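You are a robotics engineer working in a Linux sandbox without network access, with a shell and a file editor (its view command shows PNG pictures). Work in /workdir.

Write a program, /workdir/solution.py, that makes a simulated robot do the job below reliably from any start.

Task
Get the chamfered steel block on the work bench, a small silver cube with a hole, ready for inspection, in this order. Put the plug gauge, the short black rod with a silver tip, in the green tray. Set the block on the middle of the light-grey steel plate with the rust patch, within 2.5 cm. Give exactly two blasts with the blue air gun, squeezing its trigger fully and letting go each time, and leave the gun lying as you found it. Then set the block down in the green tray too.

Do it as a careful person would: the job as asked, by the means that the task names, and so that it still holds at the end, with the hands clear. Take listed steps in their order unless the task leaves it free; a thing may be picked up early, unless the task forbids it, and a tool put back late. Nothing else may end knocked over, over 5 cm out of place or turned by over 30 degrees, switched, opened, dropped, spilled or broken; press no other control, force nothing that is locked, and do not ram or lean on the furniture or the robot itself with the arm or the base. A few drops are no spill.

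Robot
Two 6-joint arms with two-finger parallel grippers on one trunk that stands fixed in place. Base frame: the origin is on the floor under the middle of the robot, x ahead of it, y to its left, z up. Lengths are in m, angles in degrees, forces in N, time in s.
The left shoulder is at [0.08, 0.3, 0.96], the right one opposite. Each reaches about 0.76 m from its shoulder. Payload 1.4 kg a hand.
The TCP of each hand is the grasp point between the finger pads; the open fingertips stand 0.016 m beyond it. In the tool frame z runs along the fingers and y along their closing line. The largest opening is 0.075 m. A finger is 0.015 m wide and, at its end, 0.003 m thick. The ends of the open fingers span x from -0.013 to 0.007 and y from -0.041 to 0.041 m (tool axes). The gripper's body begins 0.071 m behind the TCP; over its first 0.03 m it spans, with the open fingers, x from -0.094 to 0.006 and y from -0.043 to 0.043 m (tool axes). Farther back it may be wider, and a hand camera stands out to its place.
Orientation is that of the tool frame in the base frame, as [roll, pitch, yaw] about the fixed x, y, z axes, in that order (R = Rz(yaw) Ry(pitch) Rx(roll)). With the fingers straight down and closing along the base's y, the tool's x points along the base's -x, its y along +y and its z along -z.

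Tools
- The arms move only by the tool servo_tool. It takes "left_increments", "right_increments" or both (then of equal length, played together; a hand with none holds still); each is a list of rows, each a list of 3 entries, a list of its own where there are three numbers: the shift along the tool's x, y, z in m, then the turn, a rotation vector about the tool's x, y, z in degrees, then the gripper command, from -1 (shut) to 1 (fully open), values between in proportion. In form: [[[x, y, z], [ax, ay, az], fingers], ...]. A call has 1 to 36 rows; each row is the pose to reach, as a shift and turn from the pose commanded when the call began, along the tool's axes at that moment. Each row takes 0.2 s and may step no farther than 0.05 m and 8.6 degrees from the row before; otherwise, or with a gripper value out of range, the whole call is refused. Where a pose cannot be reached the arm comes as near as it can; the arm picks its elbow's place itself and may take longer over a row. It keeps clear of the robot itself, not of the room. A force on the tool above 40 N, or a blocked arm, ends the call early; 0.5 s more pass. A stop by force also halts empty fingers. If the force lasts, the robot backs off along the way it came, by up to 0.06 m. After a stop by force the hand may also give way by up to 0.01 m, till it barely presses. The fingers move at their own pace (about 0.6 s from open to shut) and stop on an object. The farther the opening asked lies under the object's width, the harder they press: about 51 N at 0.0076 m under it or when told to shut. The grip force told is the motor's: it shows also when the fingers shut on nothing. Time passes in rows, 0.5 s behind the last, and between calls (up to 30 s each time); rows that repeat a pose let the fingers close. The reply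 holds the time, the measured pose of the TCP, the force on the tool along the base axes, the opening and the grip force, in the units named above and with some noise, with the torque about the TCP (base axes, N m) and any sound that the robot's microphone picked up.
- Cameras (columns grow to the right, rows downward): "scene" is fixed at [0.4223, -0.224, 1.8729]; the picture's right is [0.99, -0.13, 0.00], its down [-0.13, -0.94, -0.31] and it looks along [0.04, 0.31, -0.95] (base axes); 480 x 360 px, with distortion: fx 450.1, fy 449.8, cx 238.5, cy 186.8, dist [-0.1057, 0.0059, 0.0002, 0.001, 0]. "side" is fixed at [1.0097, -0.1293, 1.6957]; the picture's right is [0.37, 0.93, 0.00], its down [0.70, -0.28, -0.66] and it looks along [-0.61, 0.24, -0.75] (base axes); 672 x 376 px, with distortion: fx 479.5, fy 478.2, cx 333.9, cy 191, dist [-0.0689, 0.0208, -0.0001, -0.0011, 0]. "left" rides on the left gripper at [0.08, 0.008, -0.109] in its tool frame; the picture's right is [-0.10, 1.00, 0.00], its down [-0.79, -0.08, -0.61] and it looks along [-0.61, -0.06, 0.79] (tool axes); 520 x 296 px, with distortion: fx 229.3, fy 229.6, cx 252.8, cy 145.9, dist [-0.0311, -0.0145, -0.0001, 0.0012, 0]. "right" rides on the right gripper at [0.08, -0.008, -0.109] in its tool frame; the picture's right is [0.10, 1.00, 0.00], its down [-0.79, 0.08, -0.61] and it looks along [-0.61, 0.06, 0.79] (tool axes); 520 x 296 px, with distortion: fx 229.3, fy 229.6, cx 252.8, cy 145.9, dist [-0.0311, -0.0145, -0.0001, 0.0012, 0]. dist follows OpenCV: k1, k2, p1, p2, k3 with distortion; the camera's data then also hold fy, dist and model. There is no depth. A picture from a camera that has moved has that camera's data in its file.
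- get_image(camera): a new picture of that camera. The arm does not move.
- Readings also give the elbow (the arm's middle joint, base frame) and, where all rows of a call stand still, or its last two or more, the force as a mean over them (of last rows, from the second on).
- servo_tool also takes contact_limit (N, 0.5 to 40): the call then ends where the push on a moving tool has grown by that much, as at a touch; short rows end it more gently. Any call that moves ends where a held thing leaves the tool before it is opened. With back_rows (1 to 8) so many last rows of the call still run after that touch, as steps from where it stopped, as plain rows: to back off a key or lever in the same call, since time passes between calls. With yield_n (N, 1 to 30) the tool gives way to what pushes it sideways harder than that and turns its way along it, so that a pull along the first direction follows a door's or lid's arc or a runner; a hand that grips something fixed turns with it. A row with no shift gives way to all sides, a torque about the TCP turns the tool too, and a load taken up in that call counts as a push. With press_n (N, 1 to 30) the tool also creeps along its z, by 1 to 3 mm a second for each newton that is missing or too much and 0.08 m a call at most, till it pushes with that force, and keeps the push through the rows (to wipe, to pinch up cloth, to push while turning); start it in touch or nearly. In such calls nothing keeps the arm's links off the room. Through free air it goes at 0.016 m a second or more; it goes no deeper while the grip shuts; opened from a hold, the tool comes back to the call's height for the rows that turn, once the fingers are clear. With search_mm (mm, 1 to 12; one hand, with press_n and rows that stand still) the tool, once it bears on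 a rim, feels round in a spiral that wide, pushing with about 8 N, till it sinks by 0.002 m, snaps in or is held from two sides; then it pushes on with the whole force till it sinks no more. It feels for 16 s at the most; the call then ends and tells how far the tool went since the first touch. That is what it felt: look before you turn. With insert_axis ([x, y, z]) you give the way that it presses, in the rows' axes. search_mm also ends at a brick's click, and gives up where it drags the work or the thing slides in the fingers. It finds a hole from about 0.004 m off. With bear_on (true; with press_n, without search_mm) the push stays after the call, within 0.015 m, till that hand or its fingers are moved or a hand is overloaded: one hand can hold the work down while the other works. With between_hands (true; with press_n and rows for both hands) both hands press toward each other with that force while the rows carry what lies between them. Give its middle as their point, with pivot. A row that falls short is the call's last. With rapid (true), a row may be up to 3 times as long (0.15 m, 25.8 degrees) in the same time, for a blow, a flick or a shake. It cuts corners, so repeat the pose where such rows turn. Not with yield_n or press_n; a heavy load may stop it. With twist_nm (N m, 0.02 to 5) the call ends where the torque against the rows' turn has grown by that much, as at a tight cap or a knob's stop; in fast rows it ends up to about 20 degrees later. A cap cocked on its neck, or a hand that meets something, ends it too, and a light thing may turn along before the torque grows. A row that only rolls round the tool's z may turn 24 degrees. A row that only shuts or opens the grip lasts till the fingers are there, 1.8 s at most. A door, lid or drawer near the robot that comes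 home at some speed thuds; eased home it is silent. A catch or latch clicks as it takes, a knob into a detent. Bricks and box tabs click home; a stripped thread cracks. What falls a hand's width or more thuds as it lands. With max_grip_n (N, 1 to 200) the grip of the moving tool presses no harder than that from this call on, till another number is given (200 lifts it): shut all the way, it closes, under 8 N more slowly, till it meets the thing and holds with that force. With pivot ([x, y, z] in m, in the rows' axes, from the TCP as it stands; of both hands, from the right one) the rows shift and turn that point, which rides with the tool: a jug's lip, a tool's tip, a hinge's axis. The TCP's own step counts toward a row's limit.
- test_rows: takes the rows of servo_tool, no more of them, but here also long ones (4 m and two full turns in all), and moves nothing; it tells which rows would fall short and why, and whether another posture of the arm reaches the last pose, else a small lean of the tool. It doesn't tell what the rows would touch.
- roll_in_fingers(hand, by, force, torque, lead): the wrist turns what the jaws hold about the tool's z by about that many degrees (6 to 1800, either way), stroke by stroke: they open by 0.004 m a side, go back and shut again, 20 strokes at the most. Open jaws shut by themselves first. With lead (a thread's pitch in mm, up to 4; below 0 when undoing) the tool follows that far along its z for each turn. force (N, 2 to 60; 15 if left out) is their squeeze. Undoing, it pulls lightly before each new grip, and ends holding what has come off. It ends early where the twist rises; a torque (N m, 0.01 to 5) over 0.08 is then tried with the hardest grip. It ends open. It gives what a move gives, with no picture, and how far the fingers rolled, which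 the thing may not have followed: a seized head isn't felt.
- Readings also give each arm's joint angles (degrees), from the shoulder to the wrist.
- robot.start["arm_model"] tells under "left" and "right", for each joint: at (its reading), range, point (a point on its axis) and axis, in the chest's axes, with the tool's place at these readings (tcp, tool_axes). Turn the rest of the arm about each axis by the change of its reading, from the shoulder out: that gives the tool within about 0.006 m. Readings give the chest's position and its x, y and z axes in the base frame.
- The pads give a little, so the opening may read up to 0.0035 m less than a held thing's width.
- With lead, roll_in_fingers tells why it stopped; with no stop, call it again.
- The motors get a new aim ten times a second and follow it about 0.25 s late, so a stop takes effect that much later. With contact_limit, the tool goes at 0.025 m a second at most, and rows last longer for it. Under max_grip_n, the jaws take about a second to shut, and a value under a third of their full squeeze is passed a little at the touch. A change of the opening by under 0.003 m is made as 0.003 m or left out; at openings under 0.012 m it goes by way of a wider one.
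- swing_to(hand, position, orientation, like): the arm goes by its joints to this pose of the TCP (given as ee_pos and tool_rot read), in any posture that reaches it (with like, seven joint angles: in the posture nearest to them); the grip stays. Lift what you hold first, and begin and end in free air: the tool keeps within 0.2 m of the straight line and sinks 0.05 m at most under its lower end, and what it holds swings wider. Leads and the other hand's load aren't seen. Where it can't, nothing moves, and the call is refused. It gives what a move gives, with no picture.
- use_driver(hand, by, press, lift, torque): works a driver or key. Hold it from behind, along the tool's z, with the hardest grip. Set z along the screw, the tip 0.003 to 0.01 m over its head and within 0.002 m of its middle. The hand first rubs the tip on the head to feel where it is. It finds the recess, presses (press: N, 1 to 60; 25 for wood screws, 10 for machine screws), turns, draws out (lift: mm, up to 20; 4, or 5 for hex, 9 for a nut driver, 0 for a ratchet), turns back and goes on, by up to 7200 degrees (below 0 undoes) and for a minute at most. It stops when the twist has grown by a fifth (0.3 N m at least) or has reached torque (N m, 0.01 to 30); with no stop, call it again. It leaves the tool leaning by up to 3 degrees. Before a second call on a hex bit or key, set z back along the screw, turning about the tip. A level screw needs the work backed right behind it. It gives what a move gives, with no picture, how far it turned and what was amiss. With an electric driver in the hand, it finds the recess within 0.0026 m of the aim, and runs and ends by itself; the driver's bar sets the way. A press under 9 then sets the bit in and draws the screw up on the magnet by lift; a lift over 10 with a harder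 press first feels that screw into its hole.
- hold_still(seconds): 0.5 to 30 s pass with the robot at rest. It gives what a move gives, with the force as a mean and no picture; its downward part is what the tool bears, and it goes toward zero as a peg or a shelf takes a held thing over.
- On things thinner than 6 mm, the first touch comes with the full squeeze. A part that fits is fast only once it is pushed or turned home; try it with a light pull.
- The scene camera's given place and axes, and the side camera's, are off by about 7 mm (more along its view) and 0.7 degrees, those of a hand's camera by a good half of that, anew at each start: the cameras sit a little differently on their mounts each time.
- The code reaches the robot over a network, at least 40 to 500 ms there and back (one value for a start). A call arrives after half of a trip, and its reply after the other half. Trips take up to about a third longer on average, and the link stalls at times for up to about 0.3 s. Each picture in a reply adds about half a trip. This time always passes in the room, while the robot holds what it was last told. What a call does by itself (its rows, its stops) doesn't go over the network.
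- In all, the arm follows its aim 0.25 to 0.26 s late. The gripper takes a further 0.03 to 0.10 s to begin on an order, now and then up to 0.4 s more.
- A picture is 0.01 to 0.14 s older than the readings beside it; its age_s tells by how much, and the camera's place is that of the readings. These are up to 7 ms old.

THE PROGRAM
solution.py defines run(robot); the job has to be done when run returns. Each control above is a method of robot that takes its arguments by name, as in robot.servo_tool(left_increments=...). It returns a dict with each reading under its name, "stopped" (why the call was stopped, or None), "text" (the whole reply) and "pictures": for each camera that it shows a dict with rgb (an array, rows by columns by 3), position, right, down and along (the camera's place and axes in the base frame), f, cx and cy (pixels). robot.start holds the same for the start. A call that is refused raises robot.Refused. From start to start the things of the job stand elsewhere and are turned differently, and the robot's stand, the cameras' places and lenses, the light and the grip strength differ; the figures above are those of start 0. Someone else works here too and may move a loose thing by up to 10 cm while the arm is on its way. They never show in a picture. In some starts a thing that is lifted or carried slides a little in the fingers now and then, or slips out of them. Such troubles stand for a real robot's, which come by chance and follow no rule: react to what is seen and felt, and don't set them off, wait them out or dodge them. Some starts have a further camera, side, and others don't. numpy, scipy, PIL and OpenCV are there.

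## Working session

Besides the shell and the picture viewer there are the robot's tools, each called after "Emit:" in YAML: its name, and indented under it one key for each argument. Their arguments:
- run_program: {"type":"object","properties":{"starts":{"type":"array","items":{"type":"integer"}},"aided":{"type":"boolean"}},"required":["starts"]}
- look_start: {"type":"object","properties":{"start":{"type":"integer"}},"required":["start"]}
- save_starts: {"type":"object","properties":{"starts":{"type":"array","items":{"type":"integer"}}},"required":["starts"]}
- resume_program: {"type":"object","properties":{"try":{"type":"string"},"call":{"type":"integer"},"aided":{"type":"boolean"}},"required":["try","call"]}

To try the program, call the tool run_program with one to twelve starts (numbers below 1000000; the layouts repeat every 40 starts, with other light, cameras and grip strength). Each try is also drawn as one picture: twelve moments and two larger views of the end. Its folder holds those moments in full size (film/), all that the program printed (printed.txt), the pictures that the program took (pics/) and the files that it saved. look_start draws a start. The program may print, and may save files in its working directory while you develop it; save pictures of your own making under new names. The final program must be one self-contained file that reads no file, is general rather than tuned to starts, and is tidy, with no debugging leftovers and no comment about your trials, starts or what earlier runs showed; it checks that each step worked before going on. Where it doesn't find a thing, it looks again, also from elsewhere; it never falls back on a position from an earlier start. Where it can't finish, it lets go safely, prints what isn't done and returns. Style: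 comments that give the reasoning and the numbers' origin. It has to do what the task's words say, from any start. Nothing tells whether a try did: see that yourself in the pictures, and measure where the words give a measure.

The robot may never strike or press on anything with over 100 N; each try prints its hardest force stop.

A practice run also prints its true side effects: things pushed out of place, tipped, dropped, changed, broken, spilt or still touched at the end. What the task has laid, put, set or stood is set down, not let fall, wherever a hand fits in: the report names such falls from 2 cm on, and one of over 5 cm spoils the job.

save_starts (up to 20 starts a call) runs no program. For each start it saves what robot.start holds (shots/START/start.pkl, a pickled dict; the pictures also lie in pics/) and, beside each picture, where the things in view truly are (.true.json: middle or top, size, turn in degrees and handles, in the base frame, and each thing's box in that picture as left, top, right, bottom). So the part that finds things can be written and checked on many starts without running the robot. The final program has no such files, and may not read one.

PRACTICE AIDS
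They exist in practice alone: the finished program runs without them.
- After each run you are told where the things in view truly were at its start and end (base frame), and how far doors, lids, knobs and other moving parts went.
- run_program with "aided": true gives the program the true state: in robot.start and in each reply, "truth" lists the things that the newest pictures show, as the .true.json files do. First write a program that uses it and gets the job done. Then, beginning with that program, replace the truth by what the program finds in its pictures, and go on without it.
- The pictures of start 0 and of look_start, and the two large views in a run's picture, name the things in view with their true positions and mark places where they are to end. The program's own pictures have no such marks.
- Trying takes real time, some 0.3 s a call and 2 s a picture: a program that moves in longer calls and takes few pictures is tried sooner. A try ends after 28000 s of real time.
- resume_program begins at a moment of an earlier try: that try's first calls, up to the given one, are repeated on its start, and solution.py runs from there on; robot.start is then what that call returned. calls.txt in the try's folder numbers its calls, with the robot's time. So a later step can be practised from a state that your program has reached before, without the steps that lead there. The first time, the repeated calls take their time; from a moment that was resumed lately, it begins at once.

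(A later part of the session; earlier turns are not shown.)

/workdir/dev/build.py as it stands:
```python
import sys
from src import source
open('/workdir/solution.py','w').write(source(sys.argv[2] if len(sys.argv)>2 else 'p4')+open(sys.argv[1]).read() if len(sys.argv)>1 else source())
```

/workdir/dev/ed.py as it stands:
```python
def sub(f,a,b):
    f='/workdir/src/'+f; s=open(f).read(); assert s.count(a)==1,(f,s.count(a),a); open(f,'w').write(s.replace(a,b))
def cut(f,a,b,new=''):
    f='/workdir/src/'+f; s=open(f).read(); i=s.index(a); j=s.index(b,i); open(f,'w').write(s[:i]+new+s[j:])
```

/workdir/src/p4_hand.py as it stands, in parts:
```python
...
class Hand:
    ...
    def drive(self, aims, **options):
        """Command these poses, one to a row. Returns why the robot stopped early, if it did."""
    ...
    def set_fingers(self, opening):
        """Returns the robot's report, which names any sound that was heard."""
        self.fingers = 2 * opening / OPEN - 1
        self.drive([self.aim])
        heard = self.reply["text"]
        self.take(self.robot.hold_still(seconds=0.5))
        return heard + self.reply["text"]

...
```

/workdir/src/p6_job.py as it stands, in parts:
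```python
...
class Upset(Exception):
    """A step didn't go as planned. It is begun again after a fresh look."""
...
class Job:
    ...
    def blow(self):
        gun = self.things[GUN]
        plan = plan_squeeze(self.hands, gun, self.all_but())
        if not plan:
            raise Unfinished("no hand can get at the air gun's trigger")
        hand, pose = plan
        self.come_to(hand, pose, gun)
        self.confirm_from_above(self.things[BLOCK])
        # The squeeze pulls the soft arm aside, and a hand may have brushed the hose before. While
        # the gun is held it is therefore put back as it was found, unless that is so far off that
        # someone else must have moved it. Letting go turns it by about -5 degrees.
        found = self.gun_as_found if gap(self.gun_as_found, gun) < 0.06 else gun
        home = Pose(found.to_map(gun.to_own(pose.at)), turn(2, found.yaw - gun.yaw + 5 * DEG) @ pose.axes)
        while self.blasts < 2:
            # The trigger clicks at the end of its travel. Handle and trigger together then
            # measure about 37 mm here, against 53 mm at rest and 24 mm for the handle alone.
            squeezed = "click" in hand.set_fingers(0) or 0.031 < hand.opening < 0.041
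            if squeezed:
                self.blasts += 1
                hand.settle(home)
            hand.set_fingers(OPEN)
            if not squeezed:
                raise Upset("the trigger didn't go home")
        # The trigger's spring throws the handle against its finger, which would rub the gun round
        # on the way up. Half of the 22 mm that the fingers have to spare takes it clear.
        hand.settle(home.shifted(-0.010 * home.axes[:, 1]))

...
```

```bash
cd /workdir/runs; for d in 044_start249 045_start249; do awk '{printf "%s:%s%.1f ", $1, substr($4,1,1), $2-p; p=$2}' $d/calls.txt; echo; echo; done; grep -A16 "^GUN" 045_start249/log.txt | tail -3 | cut -c1-150;  grep -n "fingers 0 r\|jl" 045_start249/log.txt | awk '/fingers/||/F \[/' | grep -o "^[0-9]*:\|fingers 0 r t[0-9.]*\|bend [0-9]*\|F \[.*\]" | tr '\n' ' ' | cut -c1-2600
```

```text
1:s2.7 2:s2.7 3:g0.2 4:s16.8 5:h1.3 6:g0.2 7:s4.3 8:s3.5 9:h1.4 10:g0.1 11:s4.4 12:s13.1 13:s1.0 14:h1.3 15:g0.2 16:s1.7 17:h1.3 18:g0.2 19:s1.6 20:h1.2 21:s1.3 22:s1.1 23:s0.9 24:s1.1 25:h1.2 26:s0.9 27:s0.9 28:s0.9 29:s0.8 30:g0.2 31:s1.5 32:g0.1 33:s1.5 34:g0.2 35:s1.4 36:g0.2 37:g0.3 38:s1.6 39:s1.3 40:s1.1 41:s0.9 42:s1.3 43:s1.1 44:h1.2 45:s1.2 46:s1.6 47:h1.1 48:s3.9 49:g0.2 50:s6.2 51:s1.3 52:h1.3 53:g0.2 54:s2.3 55:h1.2 56:g0.2 57:s2.3 58:s1.1 59:s1.1 60:s1.8 61:h1.1 62:s1.0 63:s0.9 64:s0.9 65:s0.9 66:s0.9 67:g0.2 68:s1.5 69:s0.9 70:s0.8 71:g0.2 72:s1.5 73:g0.2 74:g0.3 75:s1.2 76:s1.1 77:s1.1 78:s1.1 79:s0.8 80:s1.4 81:s1.0 82:h1.2 83:s1.3 84:s1.1 85:h1.2 86:s4.1 87:g0.1 88:s2.9 89:s1.1 90:h1.2 91:g0.2 92:s2.0 93:h1.3 94:g0.2 95:s2.1 96:s1.1 97:s0.9 98:g0.2 99:s1.8 100:h1.2 101:s1.1 102:s1.0 103:s0.9 104:s0.8 105:s1.1 106:h1.2 107:s1.6 108:h1.1 109:s1.3 110:h1.2 111:s0.9 112:s0.9 113:s1.3 114:s3.3 115:g0.2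 116:s9.9 117:s1.1 118:h1.3 119:g0.1 120:s1.8 121:h1.3 122:g0.2 123:s2.1 124:s1.1 125:s0.9 126:s1.0 127:s1.0 128:s1.7 129:h1.2 130:s1.1 131:s0.8 132:s0.9 133:s0.9 134:g0.2 135:s1.2 136:s0.9 137:g0.2 138:s1.2 139:g0.2 140:s1.3 141:g0.2 142:g0.3 143:s1.6 144:s1.1 145:s1.1 146:s1.1 147:s1.1 148:s0.8 149:s1.3 150:s1.6 151:h1.3 152:s1.3 153:s0.9 154:s1.1 155:h1.1 156:s3.3 157:g0.2 

1:s2.7 2:s2.7 3:g0.2 4:s16.1 5:h1.2 6:g0.2 7:s4.3 8:s3.5 9:h1.3 10:g0.2 11:s4.2 12:s12.7 13:s1.1 14:h1.3 15:g0.2 16:s1.6 17:h1.3 18:g0.2 19:s1.6 20:h1.2 21:s1.3 22:s1.0 23:s1.0 24:s1.3 25:h1.2 26:s0.9 27:s0.9 28:s0.9 29:s0.9 30:g0.1 31:s1.5 32:g0.2 33:s1.4 34:g0.2 35:s1.4 36:g0.2 37:g0.3 38:s1.6 39:s1.1 40:s1.1 41:s0.9 42:s1.5 43:s1.9 44:h1.2 45:s1.3 46:s1.9 47:h1.2 48:s4.0 49:g0.2 50:s6.2 51:s1.3 52:h1.3 53:g0.1 54:s2.3 55:h1.2 56:g0.2 57:s2.5 58:s1.1 59:s0.9 60:s1.6 61:h1.2 62:s0.9 63:s0.9 64:s0.9 65:s0.8 66:s1.0 67:g0.1 68:s1.4 69:g0.2 70:s1.5 71:g0.2 72:g0.3 73:s1.2 74:s1.1 75:s1.1 76:s1.1 77:s0.9 78:s1.3 79:s1.1 80:h1.2 81:s1.2 82:s1.1 83:h1.2 84:s3.9 85:g0.2 86:s2.8 87:s1.1 88:h1.3 89:g0.2 90:s1.9 91:h1.3 92:g0.2 93:s2.2 94:s1.0 95:s0.9 96:s1.0 97:g0.2 98:s2.1 99:h1.2 100:s0.9 101:s0.9 102:s1.1 103:h1.2 104:s2.0 105:h1.2 106:s1.0 107:h1.2 108:s1.1 109:s1.1 110:s1.3 111:s3.4 112:g0.2 113:s10.8 114:s1.1 115:h1.3 116:g0.2 117:s2.0 118:h1.3 119:g0.2 120:s1.9 121:s1.1 122:s0.9 123:s1.8 124:h1.2 125:s0.9 126:s0.9 127:s0.9 128:s0.9 129:g0.2 130:s1.2 131:s0.9 132:g0.2 133:s1.2 134:g0.2 135:s1.2 136:g0.2 137:g0.3 138:s1.6 139:s1.1 140:s1.1 141:s1.1 142:s1.1 143:s0.9 144:s1.3 145:s1.9 146:h1.2 147:s1.3 148:s0.9 149:s1.1 150:h1.1 151:s3.7 152:g0.2 

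   jl [ 0.3  0.   0.5  0.7 -0.6  0.3] bend 53 rows 1 dt 2.3 F [-4. -1.  0.] 
 fingers 0 r t152.5 at [ 571.5 -190.5  922.3] tilt 30.8 lead [-6.  4. -4.] op 37.8  57.0 
   jl [ 0.3  0.2  0.   2.2 -2.1  0.1] bend 53 rows 1 dt 0.9 F [-7. -2. -0.] 
23: bend 51 F [-5.  4.  0.] 25: bend 48 F [-8.  7. -4.] 27: bend 46 F [ 6. -5.  1.] 29: bend 45 F [-6.  6. -5.] 31: bend 44 F [-5.  6. -4.] 34: bend 43 F [-7.  5. -4.] 37: bend 38 F [-13.   5.  -6.] 40: bend 24 F [ 2. -0. -2.] 44: bend 36 F [ 9. -3.  1.] 46: bend 38 F [ 8. -3.  4.] 48: bend 40 F [ 4. -2.  5.] 50: bend 40 F [-8.  3. -0.] 53: bend 40 F [11. -3.  4.] 71: bend 47 F [-4. -2.  0.] 72: fingers 0 r t110.3 73: bend 44 F [-9. -3. -4.] 75: bend 43 F [-8. -2. -7.] 77: bend 42 F [-6. -3. -8.] 79: bend 41 F [ 0.  0. -7.] 81: bend 38 F [ 0. -1. -6.] 84: bend 43 F [ 0. -0. -6.] 87: bend 42 F [-9. -6. -7.] 91: bend 43 F [-6. -3. -5.] 93: bend 46 F [6. 3. 2.] 95: bend 48 F [6. 3. 4.] 97: bend 48 F [-3. -1.  2.] 99: bend 47 F [-7. -4.  1.] 102: bend 47 F [5. 3. 3.] 122: bend 53 F [-4. -1.  0.] 123: fingers 0 r t152.5 124: bend 53 F [-7. -2. -0.] 126: bend 52 F [ 0. -1.  0.] 130: bend 52 F [ 1. -1. -0.] 131: fingers 0 r t159.8 150: bend 43 F [-5.  3.  0.] 152: bend 40 F [-0. -0. -2.] 154: bend 39 F [-8.  5. -8.] 156: bend 36 F [-11.   8.  -9.] 158: bend 35 F [-11.   7. -10.] 161: bend 45 F [12. -7.  0.] 163: bend 44 F [ 5. -4. -5.] 166: bend 49 F [11. -5. -1.] 169: bend 54 F [ 9. -3. -2.] 173: bend 61 F [ 9. -5. -2.] 175: bend 63 F [ 3. -1. -2.] 177: bend 64 F [ 5. -2.  1.] 179: bend 65 F [-1. -1.  1.] 181: bend 65 F [ 4. -0.  6.] 183: bend 64 F [-11.   3.   1.] 186: bend 64 F [ 6. -2.  3.] 
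```

```bash
cd /workdir; cat > solution.py <<'E'
def run(robot):
    print(robot.start.get("stopped"), "|", robot.start.get("text", "")[:300].replace("\n", " | "))
E
```

```text
(no output)
```

Emit:
resume_program:
  try: "044_start249"
  call: 99

```text
start 249: the program ran to its end; ended at 152 s after 0 calls; force stops 0; side effects: bench gun is still touched; bench trigger is still touched; picture: runs/046_start249/film.png
truly, at the start (base frame, m): plug gauge middle [0.51, 0.0, 0.925], turned 180.0 degrees; green tray middle [0.601, 0.185, 0.914], turned -1.0 degrees; chamfered steel block middle [0.52, -0.102, 0.918], turned -102.0 degrees; steel plate middle [0.51, 0.0, 0.908], turned -90.0 degrees; blue air gun trigger middle [0.536, -0.18, 0.91], turned to -0.0 degrees (shut 0.0, open 14.0); green tray top [0.601, 0.185, 0.902], turned -2.0 degrees; steel slug middle [0.471, 0.48, 0.908], turned 180.0 degrees; steel slug middle [0.49, 0.461, 0.908], turned 180.0 degrees; scrap tin middle [0.49, 0.48, 0.93], turned -180.0 degrees; air blow gun middle [0.503, -0.195, 0.911], turned -4.0 degrees; steel slug middle [0.49, 0.499, 0.908], turned -180.0 degrees; steel slug middle [0.509, 0.48, 0.908], turned 180.0 degrees; wire brush middle [0.58, 0.66, 0.92], turned -100.0 degrees; vice jaw middle [0.738, 0.36, 0.943], slid to 0.0 (shut -0.03, open 0.052)
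truly, at the end (base frame, m): plug gauge middle [0.629, 0.139, 0.912], turned 174.0 degrees; green tray middle [0.601, 0.185, 0.914], turned -1.0 degrees; chamfered steel block middle [0.513, 0.004, 0.934], turned -126.0 degrees; steel plate middle [0.51, 0.0, 0.908], turned -90.0 degrees; blue air gun trigger middle [0.536, -0.186, 0.911], turned to 14.0 degrees (shut 0.0, open 14.0); green tray top [0.601, 0.185, 0.902], turned -2.0 degrees; air blow gun middle [0.501, -0.197, 0.911], turned 3.0 degrees; steel slug middle [0.471, 0.48, 0.908], turned 180.0 degrees; scrap tin middle [0.49, 0.48, 0.93], turned -180.0 degrees; steel slug middle [0.49, 0.461, 0.908], turned 180.0 degrees; steel slug middle [0.49, 0.499, 0.908], turned -180.0 degrees; steel slug middle [0.509, 0.48, 0.908], turned 180.0 degrees; wire brush middle [0.58, 0.66, 0.92], turned -100.0 degrees; vice jaw middle [0.738, 0.36, 0.943], slid to 0.0 (shut -0.03, open 0.052)
truly, parts that move: blue air gun trigger turns from 0 (shut) to 14 (open) degrees: -0 at the start, -0 to 14 on the way, 14 at the end; vice jaw slides from -30 (shut) to 52 (open) mm: 0 at the start, 0 to 0 on the way, 0 at the end; vice crank turns from 0 (shut) to 360 (open) degrees: 0 at the start, 0 to 0 on the way, 0 at the end
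None | t: 152.2 | left_ee_pos: [0.3345, 0.4039, 1.0453] | left_tool_rot: [179.6, 16.1, -161.5] | left_wrist_force: [1.8, 0.1, 1.7] | left_mean force: [1.55, 0.48, 0.25] | left_moment: [0.02, -0.03, 0.05] | left_opening: 0.0747 | left_grip_force: 0.1 | left_joint angles: [-20.6, 1.1, 0.0, 87.8, 74.9, 89.8, -2.0] | left_elbow
```

Emit:
resume_program:
  try: "044_start249"
  call: 110

```text
start 249: the program ran to its end; ended at 165 s after 0 calls; force stops 1, the hardest at 40 N; side effects: bench gun is still touched; picture: runs/047_start249/film.png
truly, at the start (base frame, m): plug gauge middle [0.51, 0.0, 0.925], turned 180.0 degrees; green tray middle [0.601, 0.185, 0.914], turned -1.0 degrees; chamfered steel block middle [0.52, -0.102, 0.918], turned -102.0 degrees; steel plate middle [0.51, 0.0, 0.908], turned -90.0 degrees; blue air gun trigger middle [0.536, -0.18, 0.91], turned to -0.0 degrees (shut 0.0, open 14.0); green tray top [0.601, 0.185, 0.902], turned -2.0 degrees; steel slug middle [0.471, 0.48, 0.908], turned 180.0 degrees; steel slug middle [0.49, 0.461, 0.908], turned 180.0 degrees; scrap tin middle [0.49, 0.48, 0.93], turned -180.0 degrees; air blow gun middle [0.503, -0.195, 0.911], turned -4.0 degrees; steel slug middle [0.49, 0.499, 0.908], turned -180.0 degrees; steel slug middle [0.509, 0.48, 0.908], turned 180.0 degrees; wire brush middle [0.58, 0.66, 0.92], turned -100.0 degrees; vice jaw middle [0.738, 0.36, 0.943], slid to 0.0 (shut -0.03, open 0.052)
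truly, at the end (base frame, m): plug gauge middle [0.629, 0.139, 0.912], turned 174.0 degrees; green tray middle [0.601, 0.185, 0.914], turned -1.0 degrees; chamfered steel block middle [0.513, 0.004, 0.934], turned -126.0 degrees; steel plate middle [0.51, 0.0, 0.908], turned -90.0 degrees; blue air gun trigger middle [0.529, -0.187, 0.91], turned to -0.0 degrees (shut 0.0, open 14.0); green tray top [0.601, 0.185, 0.902], turned -2.0 degrees; air blow gun middle [0.496, -0.202, 0.911], turned -3.0 degrees; steel slug middle [0.471, 0.48, 0.908], turned 180.0 degrees; scrap tin middle [0.49, 0.48, 0.93], turned -180.0 degrees; steel slug middle [0.49, 0.461, 0.908], turned 180.0 degrees; steel slug middle [0.49, 0.499, 0.908], turned -180.0 degrees; steel slug middle [0.509, 0.48, 0.908], turned 180.0 degrees; wire brush middle [0.58, 0.66, 0.92], turned -100.0 degrees; vice jaw middle [0.738, 0.36, 0.943], slid to 0.0 (shut -0.03, open 0.052)
truly, parts that move: blue air gun trigger turns from 0 (shut) to 14 (open) degrees: -0 at the start, -0 to 14 on the way, -0 at the end; vice jaw slides from -30 (shut) to 52 (open) mm: 0 at the start, 0 to 0 on the way, 0 at the end
None | t: 164.7 | left_ee_pos: [0.3344, 0.404, 1.0452] | left_tool_rot: [179.6, 16.1, -161.5] | left_wrist_force: [0.3, -0.3, 1.0] | left_mean force: [0.03, 0.12, -0.51] | left_moment: [-0.01, -0.02, 0.02] | left_opening: 0.0747 | left_grip_force: 0.1 | left_joint angles: [-20.6, 1.1, 0.0, 87.9, 74.9, 89.8, -2.0] | left_elb
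```

Emit:
resume_program:
  try: "044_start249"
  call: 107

```text
start 249: the program ran to its end; ended at 161 s after 0 calls; force stops 1, the hardest at 40 N; side effects: bench gun is still touched; bench trigger is still touched; picture: runs/048_start249/film.png
truly, at the start (base frame, m): plug gauge middle [0.51, 0.0, 0.925], turned 180.0 degrees; green tray middle [0.601, 0.185, 0.914], turned -1.0 degrees; chamfered steel block middle [0.52, -0.102, 0.918], turned -102.0 degrees; steel plate middle [0.51, 0.0, 0.908], turned -90.0 degrees; blue air gun trigger middle [0.536, -0.18, 0.91], turned to -0.0 degrees (shut 0.0, open 14.0); green tray top [0.601, 0.185, 0.902], turned -2.0 degrees; steel slug middle [0.471, 0.48, 0.908], turned 180.0 degrees; steel slug middle [0.49, 0.461, 0.908], turned 180.0 degrees; scrap tin middle [0.49, 0.48, 0.93], turned -180.0 degrees; air blow gun middle [0.503, -0.195, 0.911], turned -4.0 degrees; steel slug middle [0.49, 0.499, 0.908], turned -180.0 degrees; steel slug middle [0.509, 0.48, 0.908], turned 180.0 degrees; wire brush middle [0.58, 0.66, 0.92], turned -100.0 degrees; vice jaw middle [0.738, 0.36, 0.943], slid to 0.0 (shut -0.03, open 0.052)
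truly, at the end (base frame, m): plug gauge middle [0.629, 0.139, 0.912], turned 174.0 degrees; green tray middle [0.601, 0.185, 0.914], turned -1.0 degrees; chamfered steel block middle [0.513, 0.004, 0.934], turned -126.0 degrees; steel plate middle [0.51, 0.0, 0.908], turned -90.0 degrees; blue air gun trigger middle [0.524, -0.19, 0.911], turned to 14.0 degrees (shut 0.0, open 14.0); green tray top [0.601, 0.185, 0.902], turned -2.0 degrees; air blow gun middle [0.491, -0.205, 0.911], turned 10.0 degrees; steel slug middle [0.471, 0.48, 0.908], turned 180.0 degrees; scrap tin middle [0.49, 0.48, 0.93], turned -180.0 degrees; steel slug middle [0.49, 0.461, 0.908], turned 180.0 degrees; steel slug middle [0.49, 0.499, 0.908], turned -180.0 degrees; steel slug middle [0.509, 0.48, 0.908], turned 180.0 degrees; wire brush middle [0.58, 0.66, 0.92], turned -100.0 degrees; vice jaw middle [0.738, 0.36, 0.943], slid to 0.0 (shut -0.03, open 0.052)
truly, parts that move: blue air gun trigger turns from 0 (shut) to 14 (open) degrees: -0 at the start, -0 to 14 on the way, 14 at the end; vice jaw slides from -30 (shut) to 52 (open) mm: 0 at the start, 0 to 0 on the way, 0 at the end
None | t: 161.1 | left_ee_pos: [0.3344, 0.404, 1.0452] | left_tool_rot: [179.6, 16.1, -161.5] | left_wrist_force: [0.3, -0.4, 1.0] | left_mean force: [0.05, 0.07, -0.44] | left_moment: [-0.01, -0.02, 0.02] | left_opening: 0.0747 | left_grip_force: 0.1 | left_joint angles: [-20.6, 1.1, 0.0, 87.9, 74.9, 89.8, -2.0] | left_elb
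```

```bash
cd /workdir; cat > solution.py <<'E'
def run(robot):
    s = robot.start
    print(s.get("stopped"), "|", [l for l in s.get("text", "").split("\n") if not l.startswith(("left", "chest"))])
E
```

```text
(no output)
```

Emit:
resume_program:
  try: "044_start249"
  call: 104

```text
start 249: the program ran to its end; ended at 157 s after 0 calls; force stops 0; side effects: bench gun is still touched; bench trigger is still touched; picture: runs/049_start249/film.png
truly, at the start (base frame, m): plug gauge middle [0.51, 0.0, 0.925], turned 180.0 degrees; green tray middle [0.601, 0.185, 0.914], turned -1.0 degrees; chamfered steel block middle [0.52, -0.102, 0.918], turned -102.0 degrees; steel plate middle [0.51, 0.0, 0.908], turned -90.0 degrees; blue air gun trigger middle [0.536, -0.18, 0.91], turned to -0.0 degrees (shut 0.0, open 14.0); green tray top [0.601, 0.185, 0.902], turned -2.0 degrees; steel slug middle [0.471, 0.48, 0.908], turned 180.0 degrees; steel slug middle [0.49, 0.461, 0.908], turned 180.0 degrees; scrap tin middle [0.49, 0.48, 0.93], turned -180.0 degrees; air blow gun middle [0.503, -0.195, 0.911], turned -4.0 degrees; steel slug middle [0.49, 0.499, 0.908], turned -180.0 degrees; steel slug middle [0.509, 0.48, 0.908], turned 180.0 degrees; wire brush middle [0.58, 0.66, 0.92], turned -100.0 degrees; vice jaw middle [0.738, 0.36, 0.943], slid to 0.0 (shut -0.03, open 0.052)
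truly, at the end (base frame, m): plug gauge middle [0.629, 0.139, 0.912], turned 174.0 degrees; green tray middle [0.601, 0.185, 0.914], turned -1.0 degrees; chamfered steel block middle [0.513, 0.004, 0.934], turned -126.0 degrees; steel plate middle [0.51, 0.0, 0.908], turned -90.0 degrees; blue air gun trigger middle [0.534, -0.189, 0.911], turned to 14.0 degrees (shut 0.0, open 14.0); green tray top [0.601, 0.185, 0.902], turned -2.0 degrees; air blow gun middle [0.5, -0.204, 0.911], turned 10.0 degrees; steel slug middle [0.471, 0.48, 0.908], turned 180.0 degrees; scrap tin middle [0.49, 0.48, 0.93], turned -180.0 degrees; steel slug middle [0.49, 0.461, 0.908], turned 180.0 degrees; steel slug middle [0.49, 0.499, 0.908], turned -180.0 degrees; steel slug middle [0.509, 0.48, 0.908], turned 180.0 degrees; wire brush middle [0.58, 0.66, 0.92], turned -100.0 degrees; vice jaw middle [0.738, 0.36, 0.943], slid to 0.0 (shut -0.03, open 0.052)
truly, parts that move: blue air gun trigger turns from 0 (shut) to 14 (open) degrees: -0 at the start, -0 to 14 on the way, 14 at the end; vice jaw slides from -30 (shut) to 52 (open) mm: 0 at the start, 0 to 0 on the way, 0 at the end
None | ['t: 157.2', 'right_ee_pos: [0.5615, -0.192, 0.9194]', 'right_tool_rot: [178.5, 28.9, -148.3]', 'right_wrist_force: [6.5, -1.9, 5.3]', 'right_moment: [0.01, -0.16, -0.03]', 'right_opening: 0.0364', 'right_grip_force: 56.5', 'right_joint angles: [9.9, 40.2, 0.0, 65.7, 47.5, 78.2, -19.4]', 'right_elbow: [0.247, -0.2672, 1.1618]', "right joints allow a turn about the tool's z of: [140.0, -100.0]"]
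```

```bash
cd /workdir; cp dev/final_v1.py solution.py; grep -A22 "^GUN" runs/045_start249/log.txt | tail -15 | grep -v jl | cut -c1-170
```

```text
  move r t146.1 at [ 552.6 -193.6  937.8] tilt 29.2 lead [ 3.  2. -3.] op 74.8  err [-3.7  0.5 -3.6] 0.9
  move r t147.1 at [ 561.  -191.8  930. ] tilt 29.8 lead [ 4.  2. -2.] op 74.8  err [-0.5 -0.6 -1. ] 0.3
  move r t148.0 at [ 570.  -188.4  924.9] tilt 30.7 lead [-1.  2. -4.] op 74.8  err [4.1 0.2 2.5] 0.8
  move r t149.0 at [ 568.  -189.1  921. ] tilt 30.2 lead [-3.  3. -3.] op 74.8  err [ 2.1 -0.5 -1.4] 0.3
 above block 1.00 gap 0
  SOUND heard: click
 fingers 0 r t152.5 at [ 571.5 -190.5  922.3] tilt 30.8 lead [-6.  4. -4.] op 37.8  57.0 
  move r t153.4 at [ 570.6 -191.8  922.5] tilt 30.4 lead [-11.   7.  -4.] op 37.8  err [ 4.8 -3.2  0.2] 1.9
  move r t154.3 at [ 567.1 -189.8  922.8] tilt 30.2 lead [-12.   8.  -4.] op 37.8  err [ 1.2 -1.1  0.4] 0.3
 fingers 0.075 r t156.6 at [ 561.6 -187.3  921.2] tilt 29.6 lead [-7.  6. -3.] op 74.8  0.5 
  SOUND heard: click
```

```bash
cd /workdir; cat > solution.py <<'E'
def run(robot):
    s = robot.start
    print(s.get("stopped"), "|", [l for l in s.get("text", "").split("\n") if not l.startswith(("left", "chest"))])
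    r = robot.hold_still(seconds=0.5)
    print(r["right_opening"], r["right_ee_pos"], r["right_wrist_force"])
E
```

```text
(no output)
```

Emit:
resume_program:
  try: "044_start249"
  call: 105

```text
start 249: the program ran to its end; ended at 160 s after 1 calls; force stops 1, the hardest at 40 N; side effects: bench gun is still touched; picture: runs/050_start249/film.png
truly, at the start (base frame, m): plug gauge middle [0.51, 0.0, 0.925], turned 180.0 degrees; green tray middle [0.601, 0.185, 0.914], turned -1.0 degrees; chamfered steel block middle [0.52, -0.102, 0.918], turned -102.0 degrees; steel plate middle [0.51, 0.0, 0.908], turned -90.0 degrees; blue air gun trigger middle [0.536, -0.18, 0.91], turned to -0.0 degrees (shut 0.0, open 14.0); green tray top [0.601, 0.185, 0.902], turned -2.0 degrees; steel slug middle [0.471, 0.48, 0.908], turned 180.0 degrees; steel slug middle [0.49, 0.461, 0.908], turned 180.0 degrees; scrap tin middle [0.49, 0.48, 0.93], turned -180.0 degrees; air blow gun middle [0.503, -0.195, 0.911], turned -4.0 degrees; steel slug middle [0.49, 0.499, 0.908], turned -180.0 degrees; steel slug middle [0.509, 0.48, 0.908], turned 180.0 degrees; wire brush middle [0.58, 0.66, 0.92], turned -100.0 degrees; vice jaw middle [0.738, 0.36, 0.943], slid to 0.0 (shut -0.03, open 0.052)
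truly, at the end (base frame, m): plug gauge middle [0.629, 0.139, 0.912], turned 174.0 degrees; green tray middle [0.601, 0.185, 0.914], turned -1.0 degrees; chamfered steel block middle [0.513, 0.004, 0.934], turned -126.0 degrees; steel plate middle [0.51, 0.0, 0.908], turned -90.0 degrees; blue air gun trigger middle [0.531, -0.181, 0.91], turned to -0.0 degrees (shut 0.0, open 14.0); green tray top [0.601, 0.185, 0.902], turned -2.0 degrees; air blow gun middle [0.498, -0.198, 0.911], turned -1.0 degrees; steel slug middle [0.471, 0.48, 0.908], turned 180.0 degrees; scrap tin middle [0.49, 0.48, 0.93], turned -180.0 degrees; steel slug middle [0.49, 0.461, 0.908], turned 180.0 degrees; steel slug middle [0.49, 0.499, 0.908], turned -180.0 degrees; steel slug middle [0.509, 0.48, 0.908], turned 180.0 degrees; wire brush middle [0.58, 0.66, 0.92], turned -100.0 degrees; vice jaw middle [0.738, 0.36, 0.943], slid to 0.0 (shut -0.03, open 0.052)
truly, parts that move: blue air gun trigger turns from 0 (shut) to 14 (open) degrees: -0 at the start, -0 to 14 on the way, -0 at the end; vice jaw slides from -30 (shut) to 52 (open) mm: 0 at the start, 0 to 0 on the way, 0 at the end
stopped in row 1 (right hand): the force on the tool passed its limit at 40 N (the readings are from after the stop); the commanded pose is now the measured one | ['t: 158.3', 'right_ee_pos: [0.5542, -0.1877, 0.9134]', 'right_tool_rot: [177.7, 27.7, -148.5]', 'right_wrist_force: [9.0, 0.0, 2.9]', 'right_mean force: [8.27, -0.57, 5.28]', 'right_moment: [-0.03, 0.07, 0.04]', 'right_opening: 0.0706', 'right_grip_force: 0.1', 'right_joint angles: [10.6, 39.8, 0.0, 67.3, 47.5, 78.3, -18.9]', 'right_elbow: [0.2459, -0.2652, 1.1631]', "right joints allow a turn about the tool's z of: [140.0, -100.0]",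 'stops so far: 1, the hardest at 40 N', 'stopped in row 1 (right hand): the force on the tool passed its limit at 40 N (the readings are from after the stop); the commanded pose is now the measured one']
0.0706 [0.5539, -0.1885, 0.9133] [3.3, -1.0, 1.4]
```

```bash
cd /workdir; cp dev/final_v1.py solution.py
```

```text
(no output)
```

```bash
cd /workdir/dev; python3 - <<'E'
from ed import *
sub('p4_hand.py','''        self.drive([self.aim])
        heard = self.reply["text"]
''','''        heard = ""
        for _ in range(3):  # a stop by force halts the fingers on their way
            stopped = self.drive([self.aim])
            heard += self.reply["text"]
            if not stopped:
                break
''')
sub('p6_job.py','''            if not squeezed:
                raise Upset("the trigger didn't go home")
''','''            if not squeezed or hand.opening < 0.06:
                raise Upset("the trigger didn't go all the way in and out")
''')
E
python3 build.py; cp ../solution.py final_v2.py; rm -rf src_bak8; cp -r ../src src_bak8; awk 'length>120' ../solution.py; diff final_v1.py final_v2.py | wc -l
```

```text
16
```

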